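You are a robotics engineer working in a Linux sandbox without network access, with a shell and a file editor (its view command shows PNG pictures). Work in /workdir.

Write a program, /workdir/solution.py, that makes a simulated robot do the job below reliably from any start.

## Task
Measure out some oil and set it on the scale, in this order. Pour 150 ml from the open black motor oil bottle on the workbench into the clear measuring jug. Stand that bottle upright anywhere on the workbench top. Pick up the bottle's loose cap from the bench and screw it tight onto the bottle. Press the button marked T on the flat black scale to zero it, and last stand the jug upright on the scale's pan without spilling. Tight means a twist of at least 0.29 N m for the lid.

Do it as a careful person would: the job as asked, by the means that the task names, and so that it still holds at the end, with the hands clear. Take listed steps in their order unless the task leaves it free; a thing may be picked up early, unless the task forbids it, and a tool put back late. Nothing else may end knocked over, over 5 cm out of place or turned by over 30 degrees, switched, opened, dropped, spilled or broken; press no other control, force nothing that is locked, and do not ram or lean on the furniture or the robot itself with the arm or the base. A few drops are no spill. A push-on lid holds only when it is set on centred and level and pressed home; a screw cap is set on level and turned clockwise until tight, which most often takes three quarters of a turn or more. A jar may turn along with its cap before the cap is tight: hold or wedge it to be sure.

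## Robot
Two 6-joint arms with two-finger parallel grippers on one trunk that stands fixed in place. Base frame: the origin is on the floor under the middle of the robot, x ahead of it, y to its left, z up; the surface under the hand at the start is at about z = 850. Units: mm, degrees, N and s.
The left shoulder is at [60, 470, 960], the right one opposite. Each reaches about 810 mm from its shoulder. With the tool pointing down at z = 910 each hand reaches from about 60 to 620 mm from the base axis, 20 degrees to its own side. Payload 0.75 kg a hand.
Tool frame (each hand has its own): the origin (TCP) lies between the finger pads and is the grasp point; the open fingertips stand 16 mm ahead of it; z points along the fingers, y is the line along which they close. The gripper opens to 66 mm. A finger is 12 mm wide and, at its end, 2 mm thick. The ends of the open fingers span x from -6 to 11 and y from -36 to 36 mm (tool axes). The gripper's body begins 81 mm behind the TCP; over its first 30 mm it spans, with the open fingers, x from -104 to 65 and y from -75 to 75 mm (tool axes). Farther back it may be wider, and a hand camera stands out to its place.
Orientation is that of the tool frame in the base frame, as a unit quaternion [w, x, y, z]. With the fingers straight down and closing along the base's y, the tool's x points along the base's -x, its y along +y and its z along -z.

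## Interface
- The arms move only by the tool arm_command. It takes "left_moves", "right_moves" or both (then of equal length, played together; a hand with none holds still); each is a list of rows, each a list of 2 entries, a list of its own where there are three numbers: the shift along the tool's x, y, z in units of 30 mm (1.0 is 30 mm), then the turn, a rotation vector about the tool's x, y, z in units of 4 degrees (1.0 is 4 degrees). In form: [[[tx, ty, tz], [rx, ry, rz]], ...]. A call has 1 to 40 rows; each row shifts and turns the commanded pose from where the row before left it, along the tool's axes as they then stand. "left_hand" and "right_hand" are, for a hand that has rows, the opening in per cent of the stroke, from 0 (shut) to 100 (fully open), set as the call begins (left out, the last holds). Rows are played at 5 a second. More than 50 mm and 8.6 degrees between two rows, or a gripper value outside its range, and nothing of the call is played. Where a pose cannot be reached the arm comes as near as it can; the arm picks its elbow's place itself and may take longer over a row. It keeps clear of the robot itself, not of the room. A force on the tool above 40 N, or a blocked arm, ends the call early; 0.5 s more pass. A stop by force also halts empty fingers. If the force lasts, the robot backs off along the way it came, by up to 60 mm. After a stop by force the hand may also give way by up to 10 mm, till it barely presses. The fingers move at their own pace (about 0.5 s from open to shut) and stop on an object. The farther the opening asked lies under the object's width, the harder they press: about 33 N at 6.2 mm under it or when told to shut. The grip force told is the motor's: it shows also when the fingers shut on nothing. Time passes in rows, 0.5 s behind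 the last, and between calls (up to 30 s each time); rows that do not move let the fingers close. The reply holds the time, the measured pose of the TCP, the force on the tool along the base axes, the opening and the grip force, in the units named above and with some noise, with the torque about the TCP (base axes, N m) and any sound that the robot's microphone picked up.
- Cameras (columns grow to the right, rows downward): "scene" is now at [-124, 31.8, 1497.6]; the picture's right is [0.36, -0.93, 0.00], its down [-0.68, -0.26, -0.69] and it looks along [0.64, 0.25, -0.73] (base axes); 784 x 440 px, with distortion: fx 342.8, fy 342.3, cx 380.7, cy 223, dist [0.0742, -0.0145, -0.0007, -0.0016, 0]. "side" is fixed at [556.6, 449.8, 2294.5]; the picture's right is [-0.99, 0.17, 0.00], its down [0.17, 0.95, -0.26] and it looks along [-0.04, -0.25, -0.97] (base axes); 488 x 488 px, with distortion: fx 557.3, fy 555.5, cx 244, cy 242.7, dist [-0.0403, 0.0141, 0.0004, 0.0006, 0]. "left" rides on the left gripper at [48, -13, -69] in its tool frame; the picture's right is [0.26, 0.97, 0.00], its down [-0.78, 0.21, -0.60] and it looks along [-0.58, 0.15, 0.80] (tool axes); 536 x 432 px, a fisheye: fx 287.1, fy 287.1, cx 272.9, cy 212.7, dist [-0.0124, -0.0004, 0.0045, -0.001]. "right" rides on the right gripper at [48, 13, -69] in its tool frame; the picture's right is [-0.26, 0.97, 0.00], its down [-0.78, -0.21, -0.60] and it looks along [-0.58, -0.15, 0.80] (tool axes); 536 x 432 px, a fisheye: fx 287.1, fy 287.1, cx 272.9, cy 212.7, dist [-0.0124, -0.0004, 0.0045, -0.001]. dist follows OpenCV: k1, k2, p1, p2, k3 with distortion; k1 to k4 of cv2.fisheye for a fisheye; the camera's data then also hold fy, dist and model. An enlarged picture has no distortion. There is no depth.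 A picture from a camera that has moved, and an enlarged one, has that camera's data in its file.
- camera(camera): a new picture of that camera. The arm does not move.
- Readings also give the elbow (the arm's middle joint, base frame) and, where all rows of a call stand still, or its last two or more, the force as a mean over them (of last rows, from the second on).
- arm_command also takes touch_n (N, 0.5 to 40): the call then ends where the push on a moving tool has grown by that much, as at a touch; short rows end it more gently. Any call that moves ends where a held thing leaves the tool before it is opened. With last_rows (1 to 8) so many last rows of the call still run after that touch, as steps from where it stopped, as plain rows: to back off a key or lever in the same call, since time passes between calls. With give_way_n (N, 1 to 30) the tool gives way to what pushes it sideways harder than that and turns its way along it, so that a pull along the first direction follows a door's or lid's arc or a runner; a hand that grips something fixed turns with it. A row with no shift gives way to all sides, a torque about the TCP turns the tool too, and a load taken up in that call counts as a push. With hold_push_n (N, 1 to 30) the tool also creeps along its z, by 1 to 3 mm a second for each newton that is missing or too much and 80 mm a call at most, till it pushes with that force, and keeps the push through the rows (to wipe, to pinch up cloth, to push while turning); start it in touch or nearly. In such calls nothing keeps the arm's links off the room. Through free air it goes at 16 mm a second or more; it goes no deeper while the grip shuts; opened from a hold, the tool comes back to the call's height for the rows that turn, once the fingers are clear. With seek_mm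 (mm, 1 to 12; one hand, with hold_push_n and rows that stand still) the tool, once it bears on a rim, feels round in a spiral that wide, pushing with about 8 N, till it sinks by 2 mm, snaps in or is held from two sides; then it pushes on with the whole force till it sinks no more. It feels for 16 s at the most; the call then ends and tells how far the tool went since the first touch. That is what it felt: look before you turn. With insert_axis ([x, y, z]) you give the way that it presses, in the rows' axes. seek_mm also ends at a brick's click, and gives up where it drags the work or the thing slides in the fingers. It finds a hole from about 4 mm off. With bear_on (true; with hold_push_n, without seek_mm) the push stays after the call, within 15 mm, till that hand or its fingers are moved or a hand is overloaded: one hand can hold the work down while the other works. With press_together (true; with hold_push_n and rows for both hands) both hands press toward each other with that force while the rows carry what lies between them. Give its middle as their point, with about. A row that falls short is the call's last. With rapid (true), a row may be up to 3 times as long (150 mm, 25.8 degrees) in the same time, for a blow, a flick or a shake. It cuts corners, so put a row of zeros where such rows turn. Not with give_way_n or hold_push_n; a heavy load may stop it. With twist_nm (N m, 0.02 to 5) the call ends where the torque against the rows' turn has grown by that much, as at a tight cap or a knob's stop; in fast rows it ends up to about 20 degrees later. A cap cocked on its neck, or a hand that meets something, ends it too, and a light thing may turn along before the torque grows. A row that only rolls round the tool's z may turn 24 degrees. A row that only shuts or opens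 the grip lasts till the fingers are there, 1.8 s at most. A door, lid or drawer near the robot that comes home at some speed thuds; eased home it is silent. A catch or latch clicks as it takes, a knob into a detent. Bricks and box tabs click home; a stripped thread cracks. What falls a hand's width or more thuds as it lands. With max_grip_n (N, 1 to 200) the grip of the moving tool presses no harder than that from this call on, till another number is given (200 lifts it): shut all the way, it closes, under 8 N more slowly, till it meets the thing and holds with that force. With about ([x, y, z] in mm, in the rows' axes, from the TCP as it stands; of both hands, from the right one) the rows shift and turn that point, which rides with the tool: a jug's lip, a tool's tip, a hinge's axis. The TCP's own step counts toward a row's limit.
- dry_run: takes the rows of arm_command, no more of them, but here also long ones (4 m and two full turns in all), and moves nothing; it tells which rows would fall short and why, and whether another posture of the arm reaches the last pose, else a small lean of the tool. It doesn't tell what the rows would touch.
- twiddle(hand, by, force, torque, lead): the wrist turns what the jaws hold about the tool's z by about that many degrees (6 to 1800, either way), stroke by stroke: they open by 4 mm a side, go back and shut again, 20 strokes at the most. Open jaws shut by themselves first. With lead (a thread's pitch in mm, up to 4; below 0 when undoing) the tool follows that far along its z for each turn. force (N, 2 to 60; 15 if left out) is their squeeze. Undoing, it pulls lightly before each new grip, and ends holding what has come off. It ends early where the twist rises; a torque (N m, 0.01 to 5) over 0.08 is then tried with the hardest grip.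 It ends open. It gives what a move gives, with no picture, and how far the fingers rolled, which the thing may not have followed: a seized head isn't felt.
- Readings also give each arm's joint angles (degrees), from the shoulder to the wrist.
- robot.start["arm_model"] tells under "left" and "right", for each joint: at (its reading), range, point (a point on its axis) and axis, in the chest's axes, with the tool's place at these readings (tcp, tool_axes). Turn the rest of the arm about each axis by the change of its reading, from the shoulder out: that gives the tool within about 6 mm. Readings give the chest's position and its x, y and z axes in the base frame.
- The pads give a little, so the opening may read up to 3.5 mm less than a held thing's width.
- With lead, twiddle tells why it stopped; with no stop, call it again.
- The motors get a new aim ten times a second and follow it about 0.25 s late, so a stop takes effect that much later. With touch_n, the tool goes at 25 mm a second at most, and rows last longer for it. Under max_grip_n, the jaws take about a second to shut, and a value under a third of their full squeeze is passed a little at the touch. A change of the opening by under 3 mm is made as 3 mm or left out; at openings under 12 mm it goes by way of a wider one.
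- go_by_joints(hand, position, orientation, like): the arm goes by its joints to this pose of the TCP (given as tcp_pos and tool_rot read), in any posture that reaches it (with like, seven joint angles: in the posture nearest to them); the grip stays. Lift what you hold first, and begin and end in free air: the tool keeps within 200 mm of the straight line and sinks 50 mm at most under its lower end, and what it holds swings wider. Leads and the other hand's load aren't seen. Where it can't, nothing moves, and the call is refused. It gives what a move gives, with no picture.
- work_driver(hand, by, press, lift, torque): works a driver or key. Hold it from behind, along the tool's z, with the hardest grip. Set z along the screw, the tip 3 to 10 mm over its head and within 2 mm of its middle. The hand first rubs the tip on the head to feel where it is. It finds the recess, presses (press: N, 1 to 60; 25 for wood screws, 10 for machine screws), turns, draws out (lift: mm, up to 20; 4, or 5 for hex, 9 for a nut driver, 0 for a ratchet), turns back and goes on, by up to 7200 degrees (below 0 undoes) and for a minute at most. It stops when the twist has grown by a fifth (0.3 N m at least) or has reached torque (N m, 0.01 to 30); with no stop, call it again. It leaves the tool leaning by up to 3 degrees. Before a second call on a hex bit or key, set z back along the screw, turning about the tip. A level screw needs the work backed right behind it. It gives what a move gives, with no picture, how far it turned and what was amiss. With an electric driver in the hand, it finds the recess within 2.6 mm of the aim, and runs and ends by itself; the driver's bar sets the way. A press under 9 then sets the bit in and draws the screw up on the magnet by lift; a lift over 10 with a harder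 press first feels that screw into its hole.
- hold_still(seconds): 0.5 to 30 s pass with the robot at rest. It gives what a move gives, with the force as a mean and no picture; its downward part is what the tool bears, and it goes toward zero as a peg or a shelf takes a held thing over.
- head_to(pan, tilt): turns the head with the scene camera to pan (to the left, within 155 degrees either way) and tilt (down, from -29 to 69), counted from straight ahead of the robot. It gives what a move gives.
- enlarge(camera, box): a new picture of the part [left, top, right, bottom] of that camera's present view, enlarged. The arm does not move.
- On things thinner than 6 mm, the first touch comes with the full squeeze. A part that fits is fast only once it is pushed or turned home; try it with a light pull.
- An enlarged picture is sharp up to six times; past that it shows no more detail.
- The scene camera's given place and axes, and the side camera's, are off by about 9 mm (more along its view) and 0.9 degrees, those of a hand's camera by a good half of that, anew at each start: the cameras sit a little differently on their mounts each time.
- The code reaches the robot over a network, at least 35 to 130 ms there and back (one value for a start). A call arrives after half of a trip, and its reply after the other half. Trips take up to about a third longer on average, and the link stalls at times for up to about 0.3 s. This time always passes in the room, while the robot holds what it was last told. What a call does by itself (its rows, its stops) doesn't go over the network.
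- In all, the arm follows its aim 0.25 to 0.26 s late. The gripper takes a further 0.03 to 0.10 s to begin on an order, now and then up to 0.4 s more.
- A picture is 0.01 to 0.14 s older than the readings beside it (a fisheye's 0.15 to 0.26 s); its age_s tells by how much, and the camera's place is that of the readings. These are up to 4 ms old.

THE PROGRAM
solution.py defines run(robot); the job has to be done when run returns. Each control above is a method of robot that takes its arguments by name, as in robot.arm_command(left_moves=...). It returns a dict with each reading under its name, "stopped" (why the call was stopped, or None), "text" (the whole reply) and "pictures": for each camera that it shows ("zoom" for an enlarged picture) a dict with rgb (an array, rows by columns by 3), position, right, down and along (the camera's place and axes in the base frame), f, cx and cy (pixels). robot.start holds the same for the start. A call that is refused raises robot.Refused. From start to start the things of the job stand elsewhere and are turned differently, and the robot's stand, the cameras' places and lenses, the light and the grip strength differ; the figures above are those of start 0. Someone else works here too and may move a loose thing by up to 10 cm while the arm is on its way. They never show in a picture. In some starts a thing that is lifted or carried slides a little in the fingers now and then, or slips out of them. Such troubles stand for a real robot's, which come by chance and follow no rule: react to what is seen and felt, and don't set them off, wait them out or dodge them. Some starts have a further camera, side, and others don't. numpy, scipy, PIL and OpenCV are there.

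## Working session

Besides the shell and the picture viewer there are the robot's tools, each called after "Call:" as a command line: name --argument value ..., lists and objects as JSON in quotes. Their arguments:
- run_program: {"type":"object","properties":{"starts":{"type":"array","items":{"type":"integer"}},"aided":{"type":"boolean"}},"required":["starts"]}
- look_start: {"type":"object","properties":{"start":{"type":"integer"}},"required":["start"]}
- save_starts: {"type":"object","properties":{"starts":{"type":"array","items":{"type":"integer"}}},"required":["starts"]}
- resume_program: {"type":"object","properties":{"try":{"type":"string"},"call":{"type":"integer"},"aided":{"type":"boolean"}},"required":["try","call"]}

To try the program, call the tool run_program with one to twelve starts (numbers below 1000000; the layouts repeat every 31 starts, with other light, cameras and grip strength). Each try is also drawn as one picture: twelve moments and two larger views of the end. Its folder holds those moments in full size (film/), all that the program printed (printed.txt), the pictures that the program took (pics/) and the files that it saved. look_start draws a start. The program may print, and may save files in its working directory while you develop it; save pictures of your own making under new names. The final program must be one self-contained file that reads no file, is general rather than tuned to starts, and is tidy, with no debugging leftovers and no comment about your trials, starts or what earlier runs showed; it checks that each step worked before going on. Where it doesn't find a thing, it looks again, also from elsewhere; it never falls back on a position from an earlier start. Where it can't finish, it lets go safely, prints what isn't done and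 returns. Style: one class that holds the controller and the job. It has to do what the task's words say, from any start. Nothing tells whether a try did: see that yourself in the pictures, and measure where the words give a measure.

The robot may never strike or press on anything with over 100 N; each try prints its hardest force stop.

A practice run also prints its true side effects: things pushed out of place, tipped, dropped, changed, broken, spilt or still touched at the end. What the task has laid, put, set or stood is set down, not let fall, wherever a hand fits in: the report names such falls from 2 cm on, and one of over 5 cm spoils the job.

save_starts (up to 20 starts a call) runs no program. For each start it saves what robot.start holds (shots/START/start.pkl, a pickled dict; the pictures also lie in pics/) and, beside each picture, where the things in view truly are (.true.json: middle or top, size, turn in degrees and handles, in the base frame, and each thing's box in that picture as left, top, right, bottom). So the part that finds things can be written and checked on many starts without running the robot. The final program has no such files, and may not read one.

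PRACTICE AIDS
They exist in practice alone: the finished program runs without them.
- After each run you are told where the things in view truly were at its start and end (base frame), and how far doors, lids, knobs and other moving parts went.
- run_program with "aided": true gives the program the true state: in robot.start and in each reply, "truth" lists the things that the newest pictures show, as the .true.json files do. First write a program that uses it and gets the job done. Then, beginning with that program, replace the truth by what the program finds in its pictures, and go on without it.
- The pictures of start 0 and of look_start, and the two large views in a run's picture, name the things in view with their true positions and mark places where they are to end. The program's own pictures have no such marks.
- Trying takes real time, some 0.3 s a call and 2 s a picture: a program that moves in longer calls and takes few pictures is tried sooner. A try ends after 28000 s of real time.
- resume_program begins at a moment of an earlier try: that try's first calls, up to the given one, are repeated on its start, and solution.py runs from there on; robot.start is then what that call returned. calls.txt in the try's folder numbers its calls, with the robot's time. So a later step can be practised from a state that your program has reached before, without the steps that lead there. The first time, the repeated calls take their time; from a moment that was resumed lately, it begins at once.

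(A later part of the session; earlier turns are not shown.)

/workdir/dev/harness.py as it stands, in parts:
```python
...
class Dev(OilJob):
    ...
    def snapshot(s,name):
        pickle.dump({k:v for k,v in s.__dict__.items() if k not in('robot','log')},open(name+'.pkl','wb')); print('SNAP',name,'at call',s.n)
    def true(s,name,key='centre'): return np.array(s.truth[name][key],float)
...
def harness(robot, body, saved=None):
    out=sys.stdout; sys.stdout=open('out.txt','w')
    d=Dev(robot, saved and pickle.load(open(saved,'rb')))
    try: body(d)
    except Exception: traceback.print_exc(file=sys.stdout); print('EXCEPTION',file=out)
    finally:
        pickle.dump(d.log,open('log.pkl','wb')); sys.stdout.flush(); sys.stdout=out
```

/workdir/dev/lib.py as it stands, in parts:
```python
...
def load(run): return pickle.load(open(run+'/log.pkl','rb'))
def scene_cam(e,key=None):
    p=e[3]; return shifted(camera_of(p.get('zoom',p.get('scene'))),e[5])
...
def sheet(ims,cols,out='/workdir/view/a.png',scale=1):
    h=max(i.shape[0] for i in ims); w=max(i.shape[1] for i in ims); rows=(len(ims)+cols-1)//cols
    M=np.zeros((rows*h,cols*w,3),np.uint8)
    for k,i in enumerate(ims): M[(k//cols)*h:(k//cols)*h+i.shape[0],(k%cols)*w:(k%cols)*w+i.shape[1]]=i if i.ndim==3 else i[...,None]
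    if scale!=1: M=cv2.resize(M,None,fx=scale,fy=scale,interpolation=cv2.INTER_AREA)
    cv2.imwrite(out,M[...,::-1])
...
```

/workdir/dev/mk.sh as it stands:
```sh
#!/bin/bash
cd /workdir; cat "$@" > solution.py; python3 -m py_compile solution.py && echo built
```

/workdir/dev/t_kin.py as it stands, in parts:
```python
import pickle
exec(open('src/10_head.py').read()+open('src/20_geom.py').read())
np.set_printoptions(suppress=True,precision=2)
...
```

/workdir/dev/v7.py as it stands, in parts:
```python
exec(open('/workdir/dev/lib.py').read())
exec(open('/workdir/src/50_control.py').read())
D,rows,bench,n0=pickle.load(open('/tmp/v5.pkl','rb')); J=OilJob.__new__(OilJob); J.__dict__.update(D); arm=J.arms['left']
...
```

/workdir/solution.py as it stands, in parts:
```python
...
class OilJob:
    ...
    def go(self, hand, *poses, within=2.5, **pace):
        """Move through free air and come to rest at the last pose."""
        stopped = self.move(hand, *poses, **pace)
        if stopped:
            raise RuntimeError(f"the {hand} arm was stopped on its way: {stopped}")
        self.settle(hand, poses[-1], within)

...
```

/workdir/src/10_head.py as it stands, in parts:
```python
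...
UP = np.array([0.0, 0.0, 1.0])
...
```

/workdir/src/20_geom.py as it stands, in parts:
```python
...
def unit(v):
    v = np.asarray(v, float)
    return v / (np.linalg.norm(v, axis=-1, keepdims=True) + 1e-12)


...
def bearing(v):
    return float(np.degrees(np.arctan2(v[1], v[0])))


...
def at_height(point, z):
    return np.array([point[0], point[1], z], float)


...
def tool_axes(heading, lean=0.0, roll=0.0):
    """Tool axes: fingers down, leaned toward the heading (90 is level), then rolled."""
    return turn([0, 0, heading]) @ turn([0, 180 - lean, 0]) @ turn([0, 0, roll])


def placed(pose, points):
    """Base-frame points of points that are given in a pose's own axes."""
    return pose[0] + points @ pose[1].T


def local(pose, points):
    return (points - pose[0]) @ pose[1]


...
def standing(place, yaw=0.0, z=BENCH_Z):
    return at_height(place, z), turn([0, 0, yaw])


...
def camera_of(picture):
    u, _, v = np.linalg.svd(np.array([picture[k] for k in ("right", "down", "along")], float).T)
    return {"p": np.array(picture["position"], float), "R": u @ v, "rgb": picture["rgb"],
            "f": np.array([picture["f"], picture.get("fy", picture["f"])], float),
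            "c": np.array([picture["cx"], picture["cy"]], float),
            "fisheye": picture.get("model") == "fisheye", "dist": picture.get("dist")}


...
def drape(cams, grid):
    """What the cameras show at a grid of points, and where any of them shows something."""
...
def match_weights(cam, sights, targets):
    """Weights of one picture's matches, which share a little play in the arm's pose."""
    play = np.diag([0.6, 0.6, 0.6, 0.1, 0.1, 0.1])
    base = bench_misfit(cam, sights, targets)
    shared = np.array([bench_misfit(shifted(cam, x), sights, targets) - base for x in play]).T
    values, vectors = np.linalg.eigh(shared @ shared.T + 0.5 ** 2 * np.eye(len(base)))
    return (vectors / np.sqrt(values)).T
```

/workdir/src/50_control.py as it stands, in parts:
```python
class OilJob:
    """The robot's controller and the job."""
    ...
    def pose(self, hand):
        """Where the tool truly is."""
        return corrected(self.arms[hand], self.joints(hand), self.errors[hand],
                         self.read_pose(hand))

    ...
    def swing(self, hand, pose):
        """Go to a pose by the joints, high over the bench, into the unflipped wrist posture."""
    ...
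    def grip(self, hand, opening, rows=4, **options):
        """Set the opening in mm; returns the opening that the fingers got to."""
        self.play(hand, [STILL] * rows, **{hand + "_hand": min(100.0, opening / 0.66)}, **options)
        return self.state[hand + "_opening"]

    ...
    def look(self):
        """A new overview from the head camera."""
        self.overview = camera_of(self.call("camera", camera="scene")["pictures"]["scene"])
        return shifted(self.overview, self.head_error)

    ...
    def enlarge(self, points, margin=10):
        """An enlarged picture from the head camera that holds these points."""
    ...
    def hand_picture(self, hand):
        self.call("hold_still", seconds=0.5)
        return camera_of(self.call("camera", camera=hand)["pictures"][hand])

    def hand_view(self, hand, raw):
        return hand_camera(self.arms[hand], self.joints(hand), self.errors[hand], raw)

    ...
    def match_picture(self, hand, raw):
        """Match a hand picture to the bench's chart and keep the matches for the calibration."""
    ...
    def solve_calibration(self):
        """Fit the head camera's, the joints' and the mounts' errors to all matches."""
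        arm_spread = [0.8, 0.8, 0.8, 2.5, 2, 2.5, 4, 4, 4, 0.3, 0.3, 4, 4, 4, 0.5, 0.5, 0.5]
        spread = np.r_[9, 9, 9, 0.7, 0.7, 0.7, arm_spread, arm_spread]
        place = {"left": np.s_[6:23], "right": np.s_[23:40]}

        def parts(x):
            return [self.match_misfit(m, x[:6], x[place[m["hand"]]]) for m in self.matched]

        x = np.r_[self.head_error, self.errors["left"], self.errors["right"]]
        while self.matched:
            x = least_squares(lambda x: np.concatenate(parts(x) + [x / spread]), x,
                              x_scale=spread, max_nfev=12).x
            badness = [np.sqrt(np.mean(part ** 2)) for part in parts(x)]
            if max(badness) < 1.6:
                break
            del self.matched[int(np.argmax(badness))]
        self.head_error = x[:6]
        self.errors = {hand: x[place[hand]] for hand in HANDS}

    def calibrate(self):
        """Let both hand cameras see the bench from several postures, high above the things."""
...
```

```bash
cd /workdir && python3 - <<'E'
s=open('src/20_geom.py').read()
s=s.replace("play = np.diag([0.6, 0.6, 0.6, 0.1, 0.1, 0.1])","play = np.diag([0.25, 0.25, 0.25, 0.04, 0.04, 0.04])").replace("0.5 ** 2 * np.eye(len(base))","0.4 ** 2 * np.eye(len(base))")
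open('src/20_geom.py','w').write(s)
s=open('src/50_control.py').read()
s=s.replace("4, 4, 4, 0.3, 0.3, 4, 4, 4, 0.5, 0.5, 0.5]","4, 4, 3, 0.3, 0.3, 5, 5, 6, 0.4, 0.4, 0.4]").replace("if max(badness) < 1.6:","if max(badness) < 2.0:")
open('src/50_control.py','w').write(s)
E
cat > dev/e6.py <<'E'
def body(d):
    d.calibrate(); d.snapshot('cal')
    cam=d.look(); P=np.array([330.,130,1230]); v=unit(cam['p']-P); h='left'
    side=unit(np.cross(UP,v)); z=unit(side*1.0+np.cross(side,v)*0.5); z=unit(z-v*(z@v))
    if z[1]>0: z=unit(-side+np.cross(side,v)*0.5); z=unit(z-v*(z@v))
    print(z)
    for name,A in (('x+',np.c_[v,np.cross(z,v),z]),('y+',np.c_[np.cross(v,z),v,z]),('x-',np.c_[-v,-np.cross(z,v),z]),('y-',np.c_[-np.cross(v,z),-v,z])):
        try: d.swing(h,(P+z*60,A))
        except Exception as e: print(name,e); continue
        for o in (66,0):
            d.grip(h,o); d.tag=name+str(o); d.enlarge([placed(d.pose(h),np.array([x,y,zz])) for x in(-60,60) for y in(-60,60) for zz in(-220,20)],5)
            d.hand_picture(h)
def run(robot): harness(robot, body)
E
dev/mk.sh src/*.py dev/harness.py dev/e6.py
```

```text
built
```

Call:
run_program --starts '[4]' --aided true

```text
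start 4: the program ran to its end; ended at 144 s after 103 calls; force stops 0; side effects: none; picture: runs/011_start4/film.png
truly, at the start (base frame, mm): motor oil bottle middle [389.0, 433.0, 961.0], turned 93.0 degrees; measuring jug middle [463.0, 177.0, 922.0], turned -76.0 degrees; parts scale tare button middle [314.0, -145.0, 869.0], slid to -0.0 (shut 0.0, open 2.0); parts scale pan top [418.0, -90.0, 868.0], turned -90.0 degrees; lid middle [350.0, 270.0, 861.0], turned -90.0 degrees; plastic tag middle [581.0, -319.0, 851.0], turned -90.0 degrees; terminal clamp bolt middle [631.0, -438.0, 861.0], turned to -0.0 degrees (shut 0.0, open 720.0); battery terminal clamp middle [632.0, -458.0, 859.0], turned -98.0 degrees; red box flap middle [627.0, -440.0, 851.0], turned -90.0 degrees
truly, at the end (base frame, mm): motor oil bottle middle [389.0, 433.0, 961.0], turned 93.0 degrees; measuring jug middle [463.0, 177.0, 922.0], turned -76.0 degrees; workbench top top [780.0, -220.0, 850.0], turned -90.0 degrees; parts scale tare button middle [314.0, -145.0, 869.0], slid to -0.0 (shut 0.0, open 2.0); parts scale pan top [418.0, -90.0, 868.0], turned -90.0 degrees; parts scale middle [400.0, -90.0, 859.0], turned -90.0 degrees; lid middle [350.0, 270.0, 861.0], turned -90.0 degrees; cover bolt middle [570.0, -14.0, 884.0], turned -90.0 degrees
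truly, parts that move: parts scale tare button slides from 0 (shut) to 2 (open) mm: -0 at the start, -0 to -0 on the way, -0 at the end; terminal clamp bolt turns from 0 (shut) to 720 (open) degrees: -0 at the start, -0 to -0 on the way, -0 at the end; vice jaw slides from 0 (shut) to 80 (open) mm: 0 at the start, 0 to 0 on the way, 0 at the end; vice screw bar turns from 0 (shut) to 200 (open) degrees: 0 at the start, 0 to 0 on the way, 0 at the end; black card end turns from 0 (shut) to 150 (open) degrees: 0 at the start, 0 to 0 on the way, 0 at the end; purple battery pack release button slides from 0 (shut) to 3 (open) mm: -0 at the start, -0 to -0 on the way, -0 at the end; black card end turns from 0 (shut) to 150 (open) degrees: 0 at the start, 0 to 0 on the way, 0 at the end; black card end turns from 0 (shut) to 150 (open) degrees: 0 at the start, 0 to 0 on the way, 0 at the end
```

```bash
cd /workdir && tail -22 runs/011_start4/out.txt | cut -c1-150 | grep -v hold_still; cat > dev/v8.py <<'E'
exec(open('/workdir/dev/lib.py').read())
exec(open('/workdir/src/50_control.py').read())
S=pickle.load(open('runs/011_start4/cal.pkl','rb')); J=OilJob.__new__(OilJob); J.__dict__.update(S)
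ims=[]
for e in load('runs/011_start4'):
    if 'zoom' in e[3] and e[1][:1] in('x','y') and e[1]:
        J.state=e[2]; T=J.pose('left'); cam=scene_cam(e)
        zs=np.arange(-260,30,0.4); us=np.arange(-120,120,0.4); Z,U=np.meshgrid(zs,us)
        G=np.stack([0*U,U,Z] if e[1][0]=='x' else [U,0*U,Z],-1); im=drape([cam],placed(T,G))[0]
        im=(255*(im/255)**0.55).astype(np.uint8).copy()
        for z in range(-260,30,20): cv2.line(im,(int((z+260)/0.4),0),(int((z+260)/0.4),600),(255,255,0) if z==0 else (0,160,0),1) if z%40==0 else 0; cv2.putText(im,str(z),(int((z+260)/0.4),12),0,0.35,(255,0,0))
        for u in range(-120,120,40): cv2.line(im,(0,int((u+120)/0.4)),(725,int((u+120)/0.4)),(255,255,0) if u==0 else (0,160,0),1); cv2.putText(im,str(u),(0,int((u+120)/0.4)),0,0.4,(255,0,0))
        cv2.putText(im,e[1],(640,590),0,0.7,(255,0,0),2); ims.append(im); print(e[1],local(T,cam['p']))
sheet(ims[:4],2)
E
python3 dev/v8.py
```

```text
#45 t=67.3 go_by_joints r n=0  p=[ 405.3 -270.4 1134.9] q=[ 30.   11.1  61.1   0.  108.7  84.5] F=[-14.5, -7.5, -9.9] M=[-0.22, 0.26, 0.03] o=66.0 g=0
#48 t=72.0 go_by_joints r n=0  p=[ 368.3 -107.3 1139.8] q=[ 47.5  10.2  64.5   5.1  83.4 -11.7] F=[13.1, 13.5, 10.5] M=[-0.4, 0.26, 0.0] o=66.0 g=0.1
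#51 t=76.1 go_by_joints r n=0  p=[ 365.5 -330.4 1155.7] q=[  5.7 -12.1  91.5  33.   90.9 -70.3] F=[12.8, 1.8, 7.6] M=[-0.04, -0.32, -0.26] o=66.0 g=0.
#54 t=80.4 go_by_joints r n=0  p=[ 487.6 -173.2 1193.2] q=[  34.8   -6.3  103.    -1.1    3.8 -148.6] F=[1.2, 0.9, 7.5] M=[-0.2, 0.43, -0.02] o=66.0 g
#57 t=85.4 go_by_joints r n=0  p=[ 458.7 -433.9 1141.5] q=[   5.3    3.8   70.1   -0.2   96.7 -140.2] F=[-14.9, -0.9, -12.2] M=[0.12, -0.39, 0.07] o=6
#60 t=92.8 go_by_joints r n=0  p=[ 368.1 -162.  1150. ] q=[ 55.8  -0.1  79.2 -24.7  78.  165.8] F=[10.2, 12.3, 9.9] M=[-0.27, 0.34, -0.08] o=66.0 g=0.
#63 t=98.6 go_by_joints r n=0  p=[ 500.8 -353.1 1175.1] q=[-4.7 -6.5 99.5 66.  57.1 62.5] F=[15.5, -1.8, 4.8] M=[-0.08, 0.22, 0.37] o=66.0 g=0.0
#66 t=102.9 go_by_joints r n=0  p=[ 278.8 -621.5 1189.4] q=[-34.7 -11.5  77.2   0.1 116.    0.3] F=[0.8, 0.1, -8.0] M=[-0.18, -0.35, 0.0] o=66.0 g=0.1
SNAP cal at call 66
[ 0.  -0.9 -0.4]
#68 t=112.3 go_by_joints l n=0  p=[ 332.5   75.8 1203.3] q=[37.  -2.8 88.4 59.9 59.4 53. ] F=[-0.9, 2.2, 1.7] M=[0.22, 0.01, -0.19] o=66.0 g=0.2
#69 t=113.7 arm_command l n=4 {'left_hand': 100.0} p=[ 332.8   75.3 1202.2] q=[37.  -2.6 88.4 60.  59.4 53.1] F=[-3.3, 1.4, 0.5] M=[0.13, -0.11, 0.02]
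#73 t=116.7 arm_command l n=4 {'left_hand': 0.0} p=[ 333.3   74.9 1201.2] q=[37.  -2.5 88.4 60.  59.4 53.5] F=[-4.6, 2.6, -0.8] M=[-0.14, -0.12, 0.2] 
#77 t=119.9 go_by_joints l n=0  p=[ 332.7   74.3 1201.7] q=[ 37.   -2.5  88.4  60.3  59.4 142.5] F=[0.0, 0.2, 4.1] M=[0.17, -0.06, -0.22] o=0.0 g=22.5
#78 t=121.7 arm_command l n=4 {'left_hand': 100.0} p=[ 333.    74.5 1201.2] q=[ 37.   -2.4  88.4  60.1  59.4 143.1] F=[-1.9, 2.6, 0.7] M=[-0.02, 0.13,
#82 t=124.7 arm_command l n=4 {'left_hand': 0.0} p=[ 332.9   74.2 1201.1] q=[ 37.   -2.4  88.5  60.3  59.4 142.8] F=[0.7, -0.5, 4.7] M=[0.26, 0.12, -0
#86 t=130.3 go_by_joints l n=0  p=[ 332.9   74.4 1200. ] q=[  37.1   -2.4   88.5   60.1   59.4 -126.7] F=[-3.9, 3.1, -0.2] M=[0.12, -0.02, -0.1] o=0.0
#87 t=132.0 arm_command l n=4 {'left_hand': 100.0} p=[ 333.    74.3 1200. ] q=[  37.    -2.4   88.5   60.1   59.4 -126.9] F=[-0.8, 0.3, 2.6] M=[0.19, 
#91 t=135.1 arm_command l n=4 {'left_hand': 0.0} p=[ 332.9   74.2 1199.7] q=[  37.1   -2.3   88.5   60.2   59.4 -127. ] F=[0.2, -0.5, 3.9] M=[0.19, 0.
#95 t=138.3 go_by_joints l n=0  p=[ 333.3   73.8 1198.8] q=[ 37.1  -2.3  88.6  60.   59.3 -37.1] F=[-3.9, 1.2, -2.4] M=[-0.07, -0.26, 0.32] o=0.0 g=22
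#96 t=140.1 arm_command l n=4 {'left_hand': 100.0} p=[ 333.6   74.  1199.1] q=[ 37.   -2.3  88.6  60.   59.4 -36.8] F=[-5.1, 3.7, -5.2] M=[-0.21, -0.0
#100 t=143.1 arm_command l n=4 {'left_hand': 0.0} p=[ 333.6   74.  1199. ] q=[ 37.   -2.3  88.5  60.   59.4 -36.9] F=[2.2, -0.3, 3.2] M=[0.2, -0.03, -
x+66 [532.4   -3.24 -64.66]
x+0 [533.27   1.91 -65.22]
y+66 [  0.75 533.17 -63.86]
y+0 [  2.55 533.12 -63.86]
x-66 [-533.58    0.61  -65.18]
x-0 [-533.81    2.51  -64.31]
y-66 [  -0.4  -534.32  -67.11]
y-0 [  -1.15 -534.4   -66.84]
```

View /workdir/view/a.png

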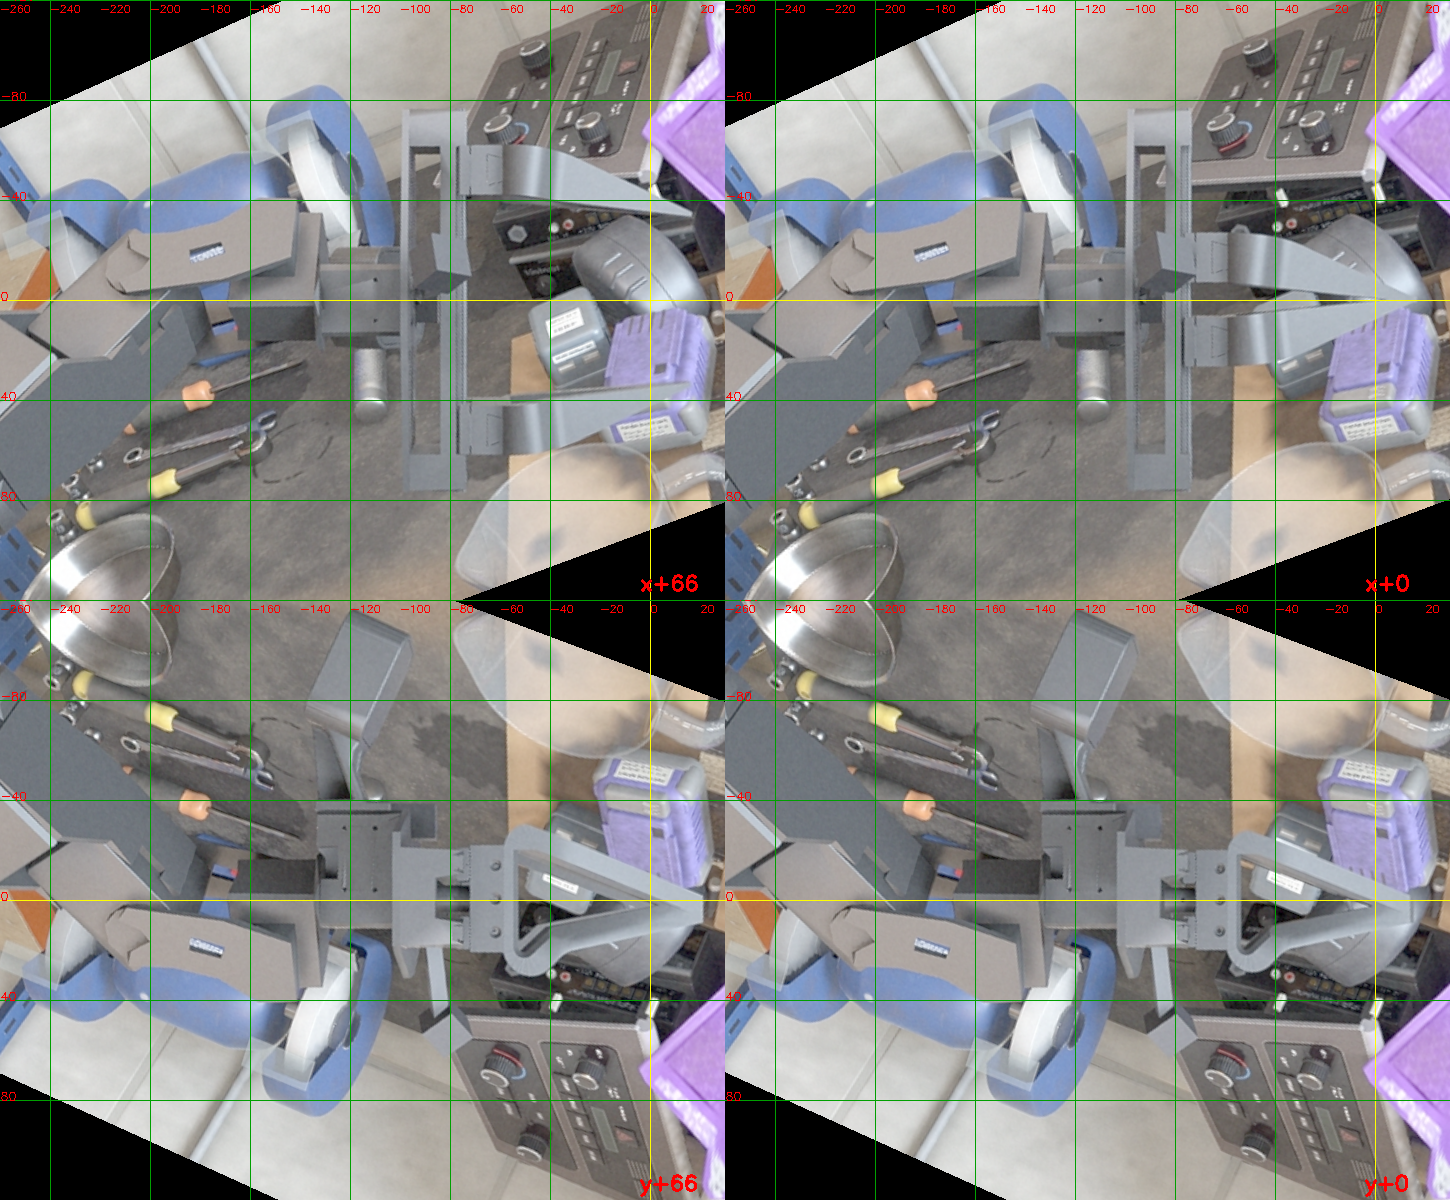

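```bash
cd /workdir && cat > dev/e7.py <<'E'
def body(d):
    d.look(); B=d.true('motor oil bottle'); J=d.true('measuring jug'); h='left'
    def view(tag,P,target,lean,hd):
        pose=(np.array(P,float),tool_axes(hd,lean)); d.go(h,(at_height(P,1150),pose[1])); d.go(h,pose,within=4)
        d.tag=tag; raw=d.hand_picture(h); d.match_picture(h,raw); d.go(h,(at_height(P,1150),pose[1]),within=30)
    d.swing(h,(np.array([280.,433,1150]),tool_axes(-10,30)))
    view('b1',[290,440,1040],B,45,5); view('b2',[290,440,960],B,45,5)
    view('j1',[330,290,930],J,40,-30); view('j2',[330,290,1000],J,30,-30)
    view('b3',[400,300,1060],B,20,90)
    d.solve_calibration(); d.snapshot('cal')
def run(robot): harness(robot, body, '/workdir/runs/011_start4/cal.pkl')
E
dev/mk.sh src/*.py dev/harness.py dev/e7.py
```

```text
built
```

Call:
resume_program --try "011_start4" --call 66 --aided true

```text
start 4: the program ran to its end; ended at 151 s after 32 calls; force stops 0; side effects: none; picture: runs/012_start4/film.png
truly, at the start (base frame, mm): motor oil bottle middle [389.0, 433.0, 961.0], turned 93.0 degrees; measuring jug middle [463.0, 177.0, 922.0], turned -76.0 degrees; parts scale tare button middle [314.0, -145.0, 869.0], slid to -0.0 (shut 0.0, open 2.0); parts scale pan top [418.0, -90.0, 868.0], turned -90.0 degrees; lid middle [350.0, 270.0, 861.0], turned -90.0 degrees; plastic tag middle [581.0, -319.0, 851.0], turned -90.0 degrees; terminal clamp bolt middle [631.0, -438.0, 861.0], turned to -0.0 degrees (shut 0.0, open 720.0); battery terminal clamp middle [632.0, -458.0, 859.0], turned -98.0 degrees; red box flap middle [627.0, -440.0, 851.0], turned -90.0 degrees
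truly, at the end (base frame, mm): motor oil bottle middle [389.0, 433.0, 961.0], turned 93.0 degrees; measuring jug middle [463.0, 177.0, 922.0], turned -76.0 degrees; workbench top top [780.0, -220.0, 850.0], turned -90.0 degrees; parts scale tare button middle [314.0, -145.0, 869.0], slid to -0.0 (shut 0.0, open 2.0); parts scale pan top [418.0, -90.0, 868.0], turned -90.0 degrees; lid middle [350.0, 270.0, 861.0], turned -90.0 degrees; purple battery pack release button middle [673.0, 166.0, 895.0], slid to -0.0 (shut 0.0, open 3.0); black card end middle [615.0, 118.0, 853.0], turned to 0.0 degrees (shut 0.0, open 150.0); spare cover bolt middle [580.0, 540.0, 863.0], turned -90.0 degrees; cover bolt middle [659.0, 75.0, 884.0], turned -90.0 degrees; vice jaw middle [270.0, 660.0, 920.0], slid to 0.0 (shut 0.0, open 80.0)
truly, parts that move: parts scale tare button slides from 0 (shut) to 2 (open) mm: -0 at the start, -0 to -0 on the way, -0 at the end; terminal clamp bolt turns from 0 (shut) to 720 (open) degrees: -0 at the start, -0 to -0 on the way, -0 at the end; vice jaw slides from 0 (shut) to 80 (open) mm: 0 at the start, 0 to 0 on the way, 0 at the end; vice screw bar turns from 0 (shut) to 200 (open) degrees: 0 at the start, 0 to 0 on the way, 0 at the end; black card end turns from 0 (shut) to 150 (open) degrees: 0 at the start, 0 to 0 on the way, 0 at the end; purple battery pack release button slides from 0 (shut) to 3 (open) mm: -0 at the start, -0 to -0 on the way, -0 at the end; black card end turns from 0 (shut) to 150 (open) degrees: 0 at the start, 0 to 0 on the way, 0 at the end; black card end turns from 0 (shut) to 150 (open) degrees: 0 at the start, 0 to 0 on the way, 0 at the end
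```

```bash
cd /workdir && cat >> dev/lib.py <<'E'
exec(open('/workdir/src/50_control.py').read())
def job(path):
    J=OilJob.__new__(OilJob); J.__dict__.update(pickle.load(open(path,'rb'))); return J
def plane(cam,pose,ur,vr,step=0.4,gamma=0.6,grid=20):
    U,V=np.meshgrid(np.arange(*ur,step),np.arange(vr[1],vr[0],-step)); im=drape([cam],placed(pose,np.stack([U,0*U,V],-1)))[0]
    im=(255*(im.clip(0,255)/255)**gamma).astype(np.uint8).copy(); o=im.copy()
    for u in range(-400,400,grid):
        x=int((u-ur[0])/step); y=int((vr[1]-u)/step)
        cv2.line(o,(x,0),(x,2000),(0,255,0),1); cv2.line(o,(0,y),(2000,y),(0,255,0),1); cv2.putText(im,str(u),(x,10),0,0.35,(255,0,0)); cv2.putText(im,str(u),(0,y),0,0.35,(255,0,0))
    return cv2.addWeighted(im,0.75,o,0.25,0)
E
cat > dev/v9.py <<'E'
exec(open('/workdir/dev/lib.py').read())
J=job('runs/012_start4/cal.pkl'); print(J.errors['left'],J.head_error,len(J.matched)); ims=[]
for e in load('runs/012_start4'):
    if 'left' in e[3]:
        J.state=e[2]; cam=J.hand_view('left',camera_of(e[3]['left'])); print(e[1],cam['p'])
        if e[1][0]=='b': ims.append(plane(cam,standing([392,432],93 if e[1]!='b3' else 3),(-90,90),(-15,245)))
        else: ims.append(plane(cam,standing([463.5,185],bearing(cam['p']-[463.5,185,0])+90),(-90,100),(-30,180)))
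sheet(ims,3)
E
python3 dev/v9.py; grep -c . runs/012_start4/out.txt; tail -5 runs/012_start4/out.txt | cut -c1-200
```

```text
[ 0.74  0.06 -0.12 -1.6  -2.77  1.98 -3.86  0.94 -1.71  0.13 -0.04  3.5   1.2   4.04  0.08 -0.08 -0.04] [ 6.75 -2.   -1.68  0.37 -0.01  0.11] 21
b1 [ 210.73  423.37 1052.13]
b2 [209.51 421.76 970.49]
j1 [255.86 321.95 947.33]
j2 [ 258.39  319.12 1031.37]
b3 [ 413.16  231.38 1103.75]
22
#27 t=145.1 arm_command l n=1  p=[ 401.1  297.9 1150.6] q=[ 33.9  16.5  52.1 -17.3 124.6 113.6] F=[6.0, -5.0, 9.0] M=[-0.06, 0.16, -0.06] o=66.0 g=0.1
#28 t=146.5 arm_command l n=4  p=[ 401.5  299.7 1051.6] q=[ 33.7  13.2  76.5 -14.9 106.1 120.6] F=[15.9, -11.5, 6.3] M=[0.25, 0.24, 0.07] o=66.0 g=0.0
#29 t=147.3 arm_command l n=1  p=[ 400.3  300.5 1058.8] q=[ 33.7  11.8  76.8 -14.9 105.6 120.8] F=[16.3, -10.2, 6.5] M=[0.17, 0.39, 0.14] o=66.0 g=0.2
#32 t=151.2 arm_command l n=4  p=[ 394.3  303.6 1157.3] q=[ 33.8  13.7  54.6 -17.3 123.4 114.5] F=[-15.6, 11.1, -14.7] M=[-0.2, -0.27, -0.13] o=66.0 g=0.1
SNAP cal at call 32
```

View /workdir/view/a.png

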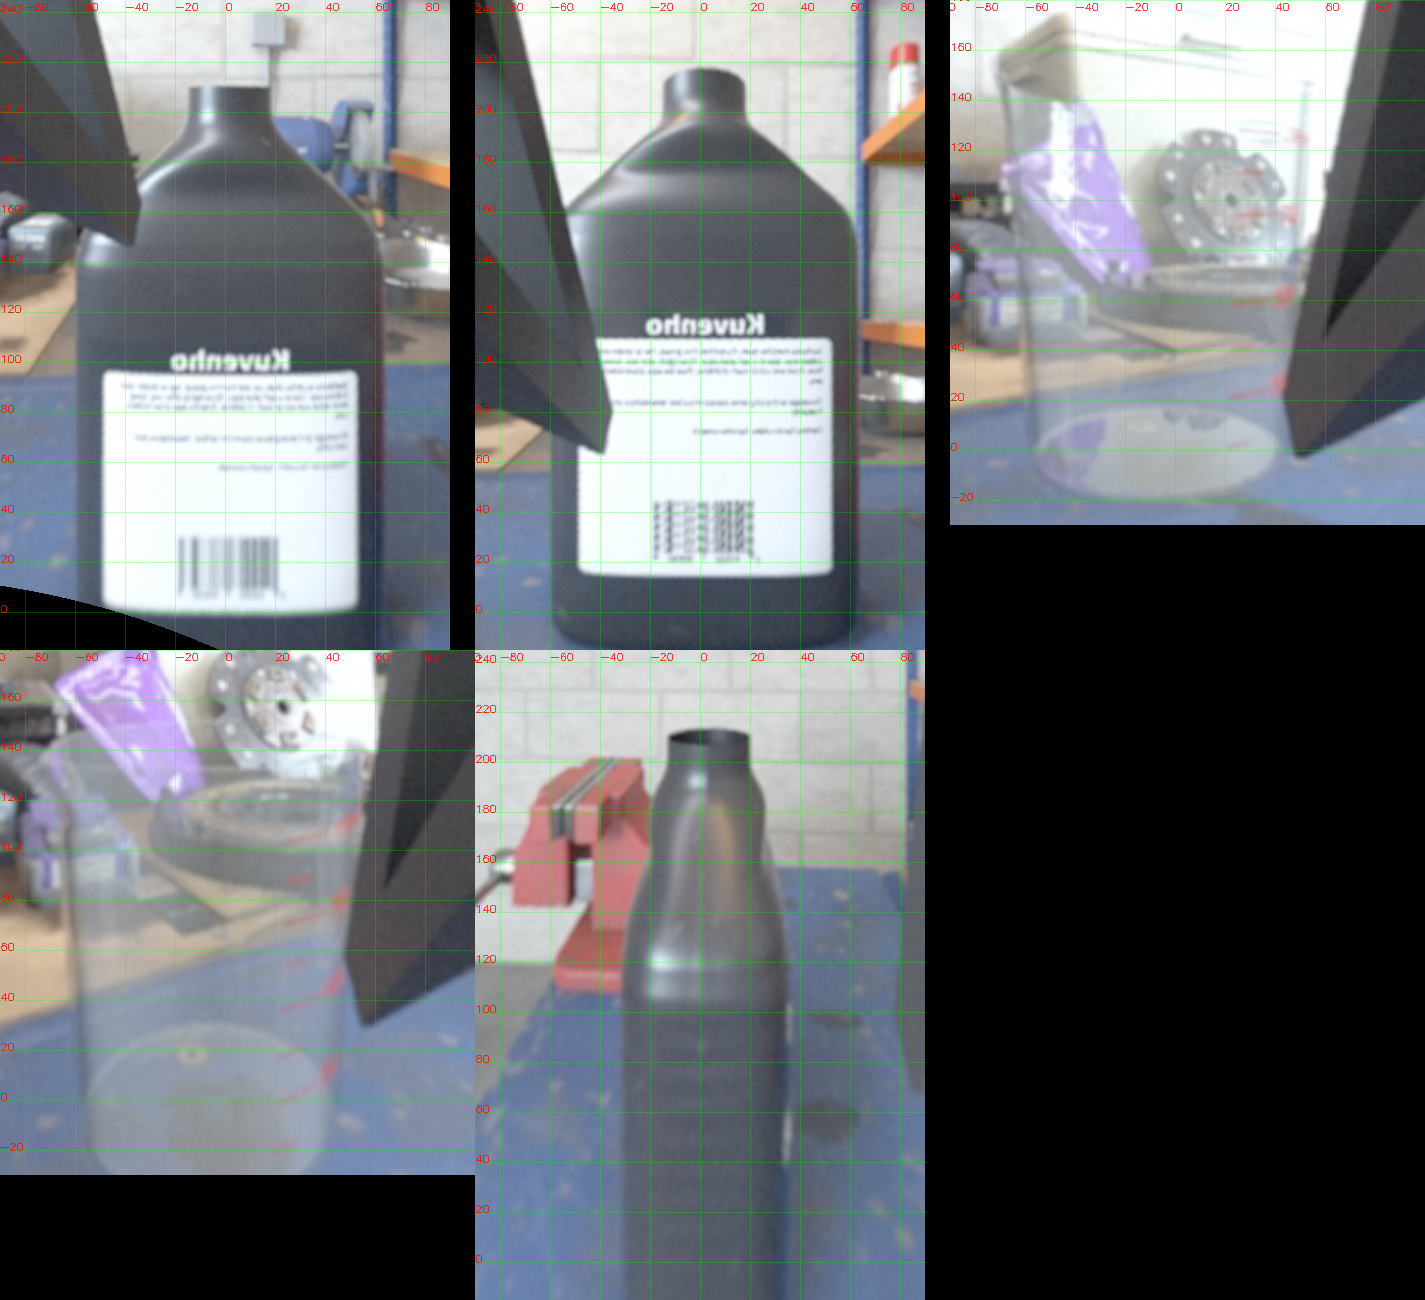

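```bash
cd /workdir && cat > dev/e4.py <<'E'
def body(d):
    d.calibrate()
    d.snapshot('cal')
    d.tag='over'; d.look()
    B=d.true('motor oil bottle'); J=d.true('measuring jug'); C=d.true('lid'); T=d.true('parts scale tare button')
    d.tag='bottle'; d.enlarge([B+[x,y,z] for x in(-60,60) for y in(-60,60) for z in(-112,100)],2)
    d.tag='jug'; d.enlarge([J+[x,y,z] for x in(-80,80) for y in(-80,80) for z in(-72,72)],2)
    d.tag='cap'; d.enlarge([C],2)
    d.tag='scale'; d.enlarge([T+[86+x,55+y,0] for x in(-115,115) for y in(-90,90)],4)
    d.tag='button'; d.enlarge([T],2)
def run(robot): harness(robot, body)
E
dev/mk.sh src/*.py dev/harness.py dev/e4.py; python3 - <<'E'
import json
for n in range(31):
    t=json.load(open(f'/workdir/shots/{n}/pics/000_scene.true.json'))
    t=t if isinstance(t,list) else t.get('things',t)
    d={x['name']:x for x in t}
    g=lambda k:(d[k]['centre'][:2],d[k]['yaw']) if k in d else None
    print(n,g('lid')[0] if g('lid') else None,g('motor oil bottle'),g('measuring jug'))
E
```

```text
built
0 [350.0, 270.0] ([473.0, 503.0], -159.0) ([404.0, 122.0], 29.0)
1 [300.0, 320.0] ([354.0, 557.0], 116.0) ([341.0, 149.0], -15.0)
2 [350.0, 270.0] ([444.0, 449.0], -121.0) ([386.0, 110.0], 81.0)
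3 [300.0, 320.0] ([447.0, 528.0], -9.0) ([385.0, 191.0], -153.0)
4 [350.0, 270.0] ([389.0, 433.0], 93.0) ([463.0, 177.0], -76.0)
5 [350.0, 270.0] ([497.0, 470.0], 161.0) ([466.0, 172.0], -1.0)
6 [350.0, 270.0] ([448.0, 374.0], 164.0) ([392.0, 139.0], -3.0)
7 [350.0, 270.0] ([503.0, 384.0], 96.0) ([406.0, 109.0], 159.0)
8 [350.0, 220.0] ([434.0, 376.0], -31.0) ([416.0, 63.0], 126.0)
9 [350.0, 270.0] ([462.0, 385.0], 115.0) ([374.0, 104.0], -169.0)
10 [350.0, 270.0] ([433.0, 515.0], 65.0) ([385.0, 94.0], 171.0)
11 [350.0, 270.0] ([400.0, 443.0], 82.0) ([346.0, 121.0], -12.0)
12 [350.0, 270.0] ([385.0, 417.0], 69.0) ([373.0, 125.0], -143.0)
13 [300.0, 320.0] ([437.0, 499.0], 116.0) ([366.0, 196.0], 5.0)
14 [350.0, 270.0] ([454.0, 325.0], -142.0) ([393.0, 124.0], -114.0)
15 [350.0, 270.0] ([438.0, 382.0], -97.0) ([393.0, 148.0], -23.0)
16 [300.0, 320.0] ([410.0, 492.0], -141.0) ([322.0, 157.0], 155.0)
17 [400.0, 120.0] ([391.0, 330.0], 139.0) ([380.0, -24.0], 165.0)
18 [350.0, 220.0] ([473.0, 304.0], 29.0) ([364.0, 68.0], -160.0)
19 None ([445.0, 293.0], -165.0) ([440.0, -67.0], 177.0)
20 None ([425.0, 255.0], 127.0) ([439.0, -72.0], -6.0)
21 [300.0, 320.0] ([431.0, 470.0], -113.0) ([313.0, 164.0], -13.0)
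22 [350.0, 270.0] ([485.0, 337.0], -137.0) ([333.0, 105.0], 0.0)
23 [450.0, 170.0] ([465.0, 349.0], 136.0) ([459.0, 16.0], 65.0)
24 [350.0, 220.0] ([454.0, 451.0], -70.0) ([338.0, 67.0], -142.0)
25 [300.0, 320.0] ([441.0, 539.0], -35.0) ([313.0, 206.0], 169.0)
26 [350.0, 220.0] ([461.0, 410.0], -52.0) ([457.0, 62.0], -105.0)
27 [350.0, 270.0] ([468.0, 497.0], 46.0) ([325.0, 128.0], -70.0)
28 None ([436.0, 271.0], 127.0) ([426.0, -25.0], -178.0)
29 [350.0, 270.0] ([392.0, 395.0], 159.0) ([401.0, 133.0], -48.0)
30 [450.0, 170.0] ([432.0, 358.0], -47.0) ([456.0, 3.0], 29.0)
```

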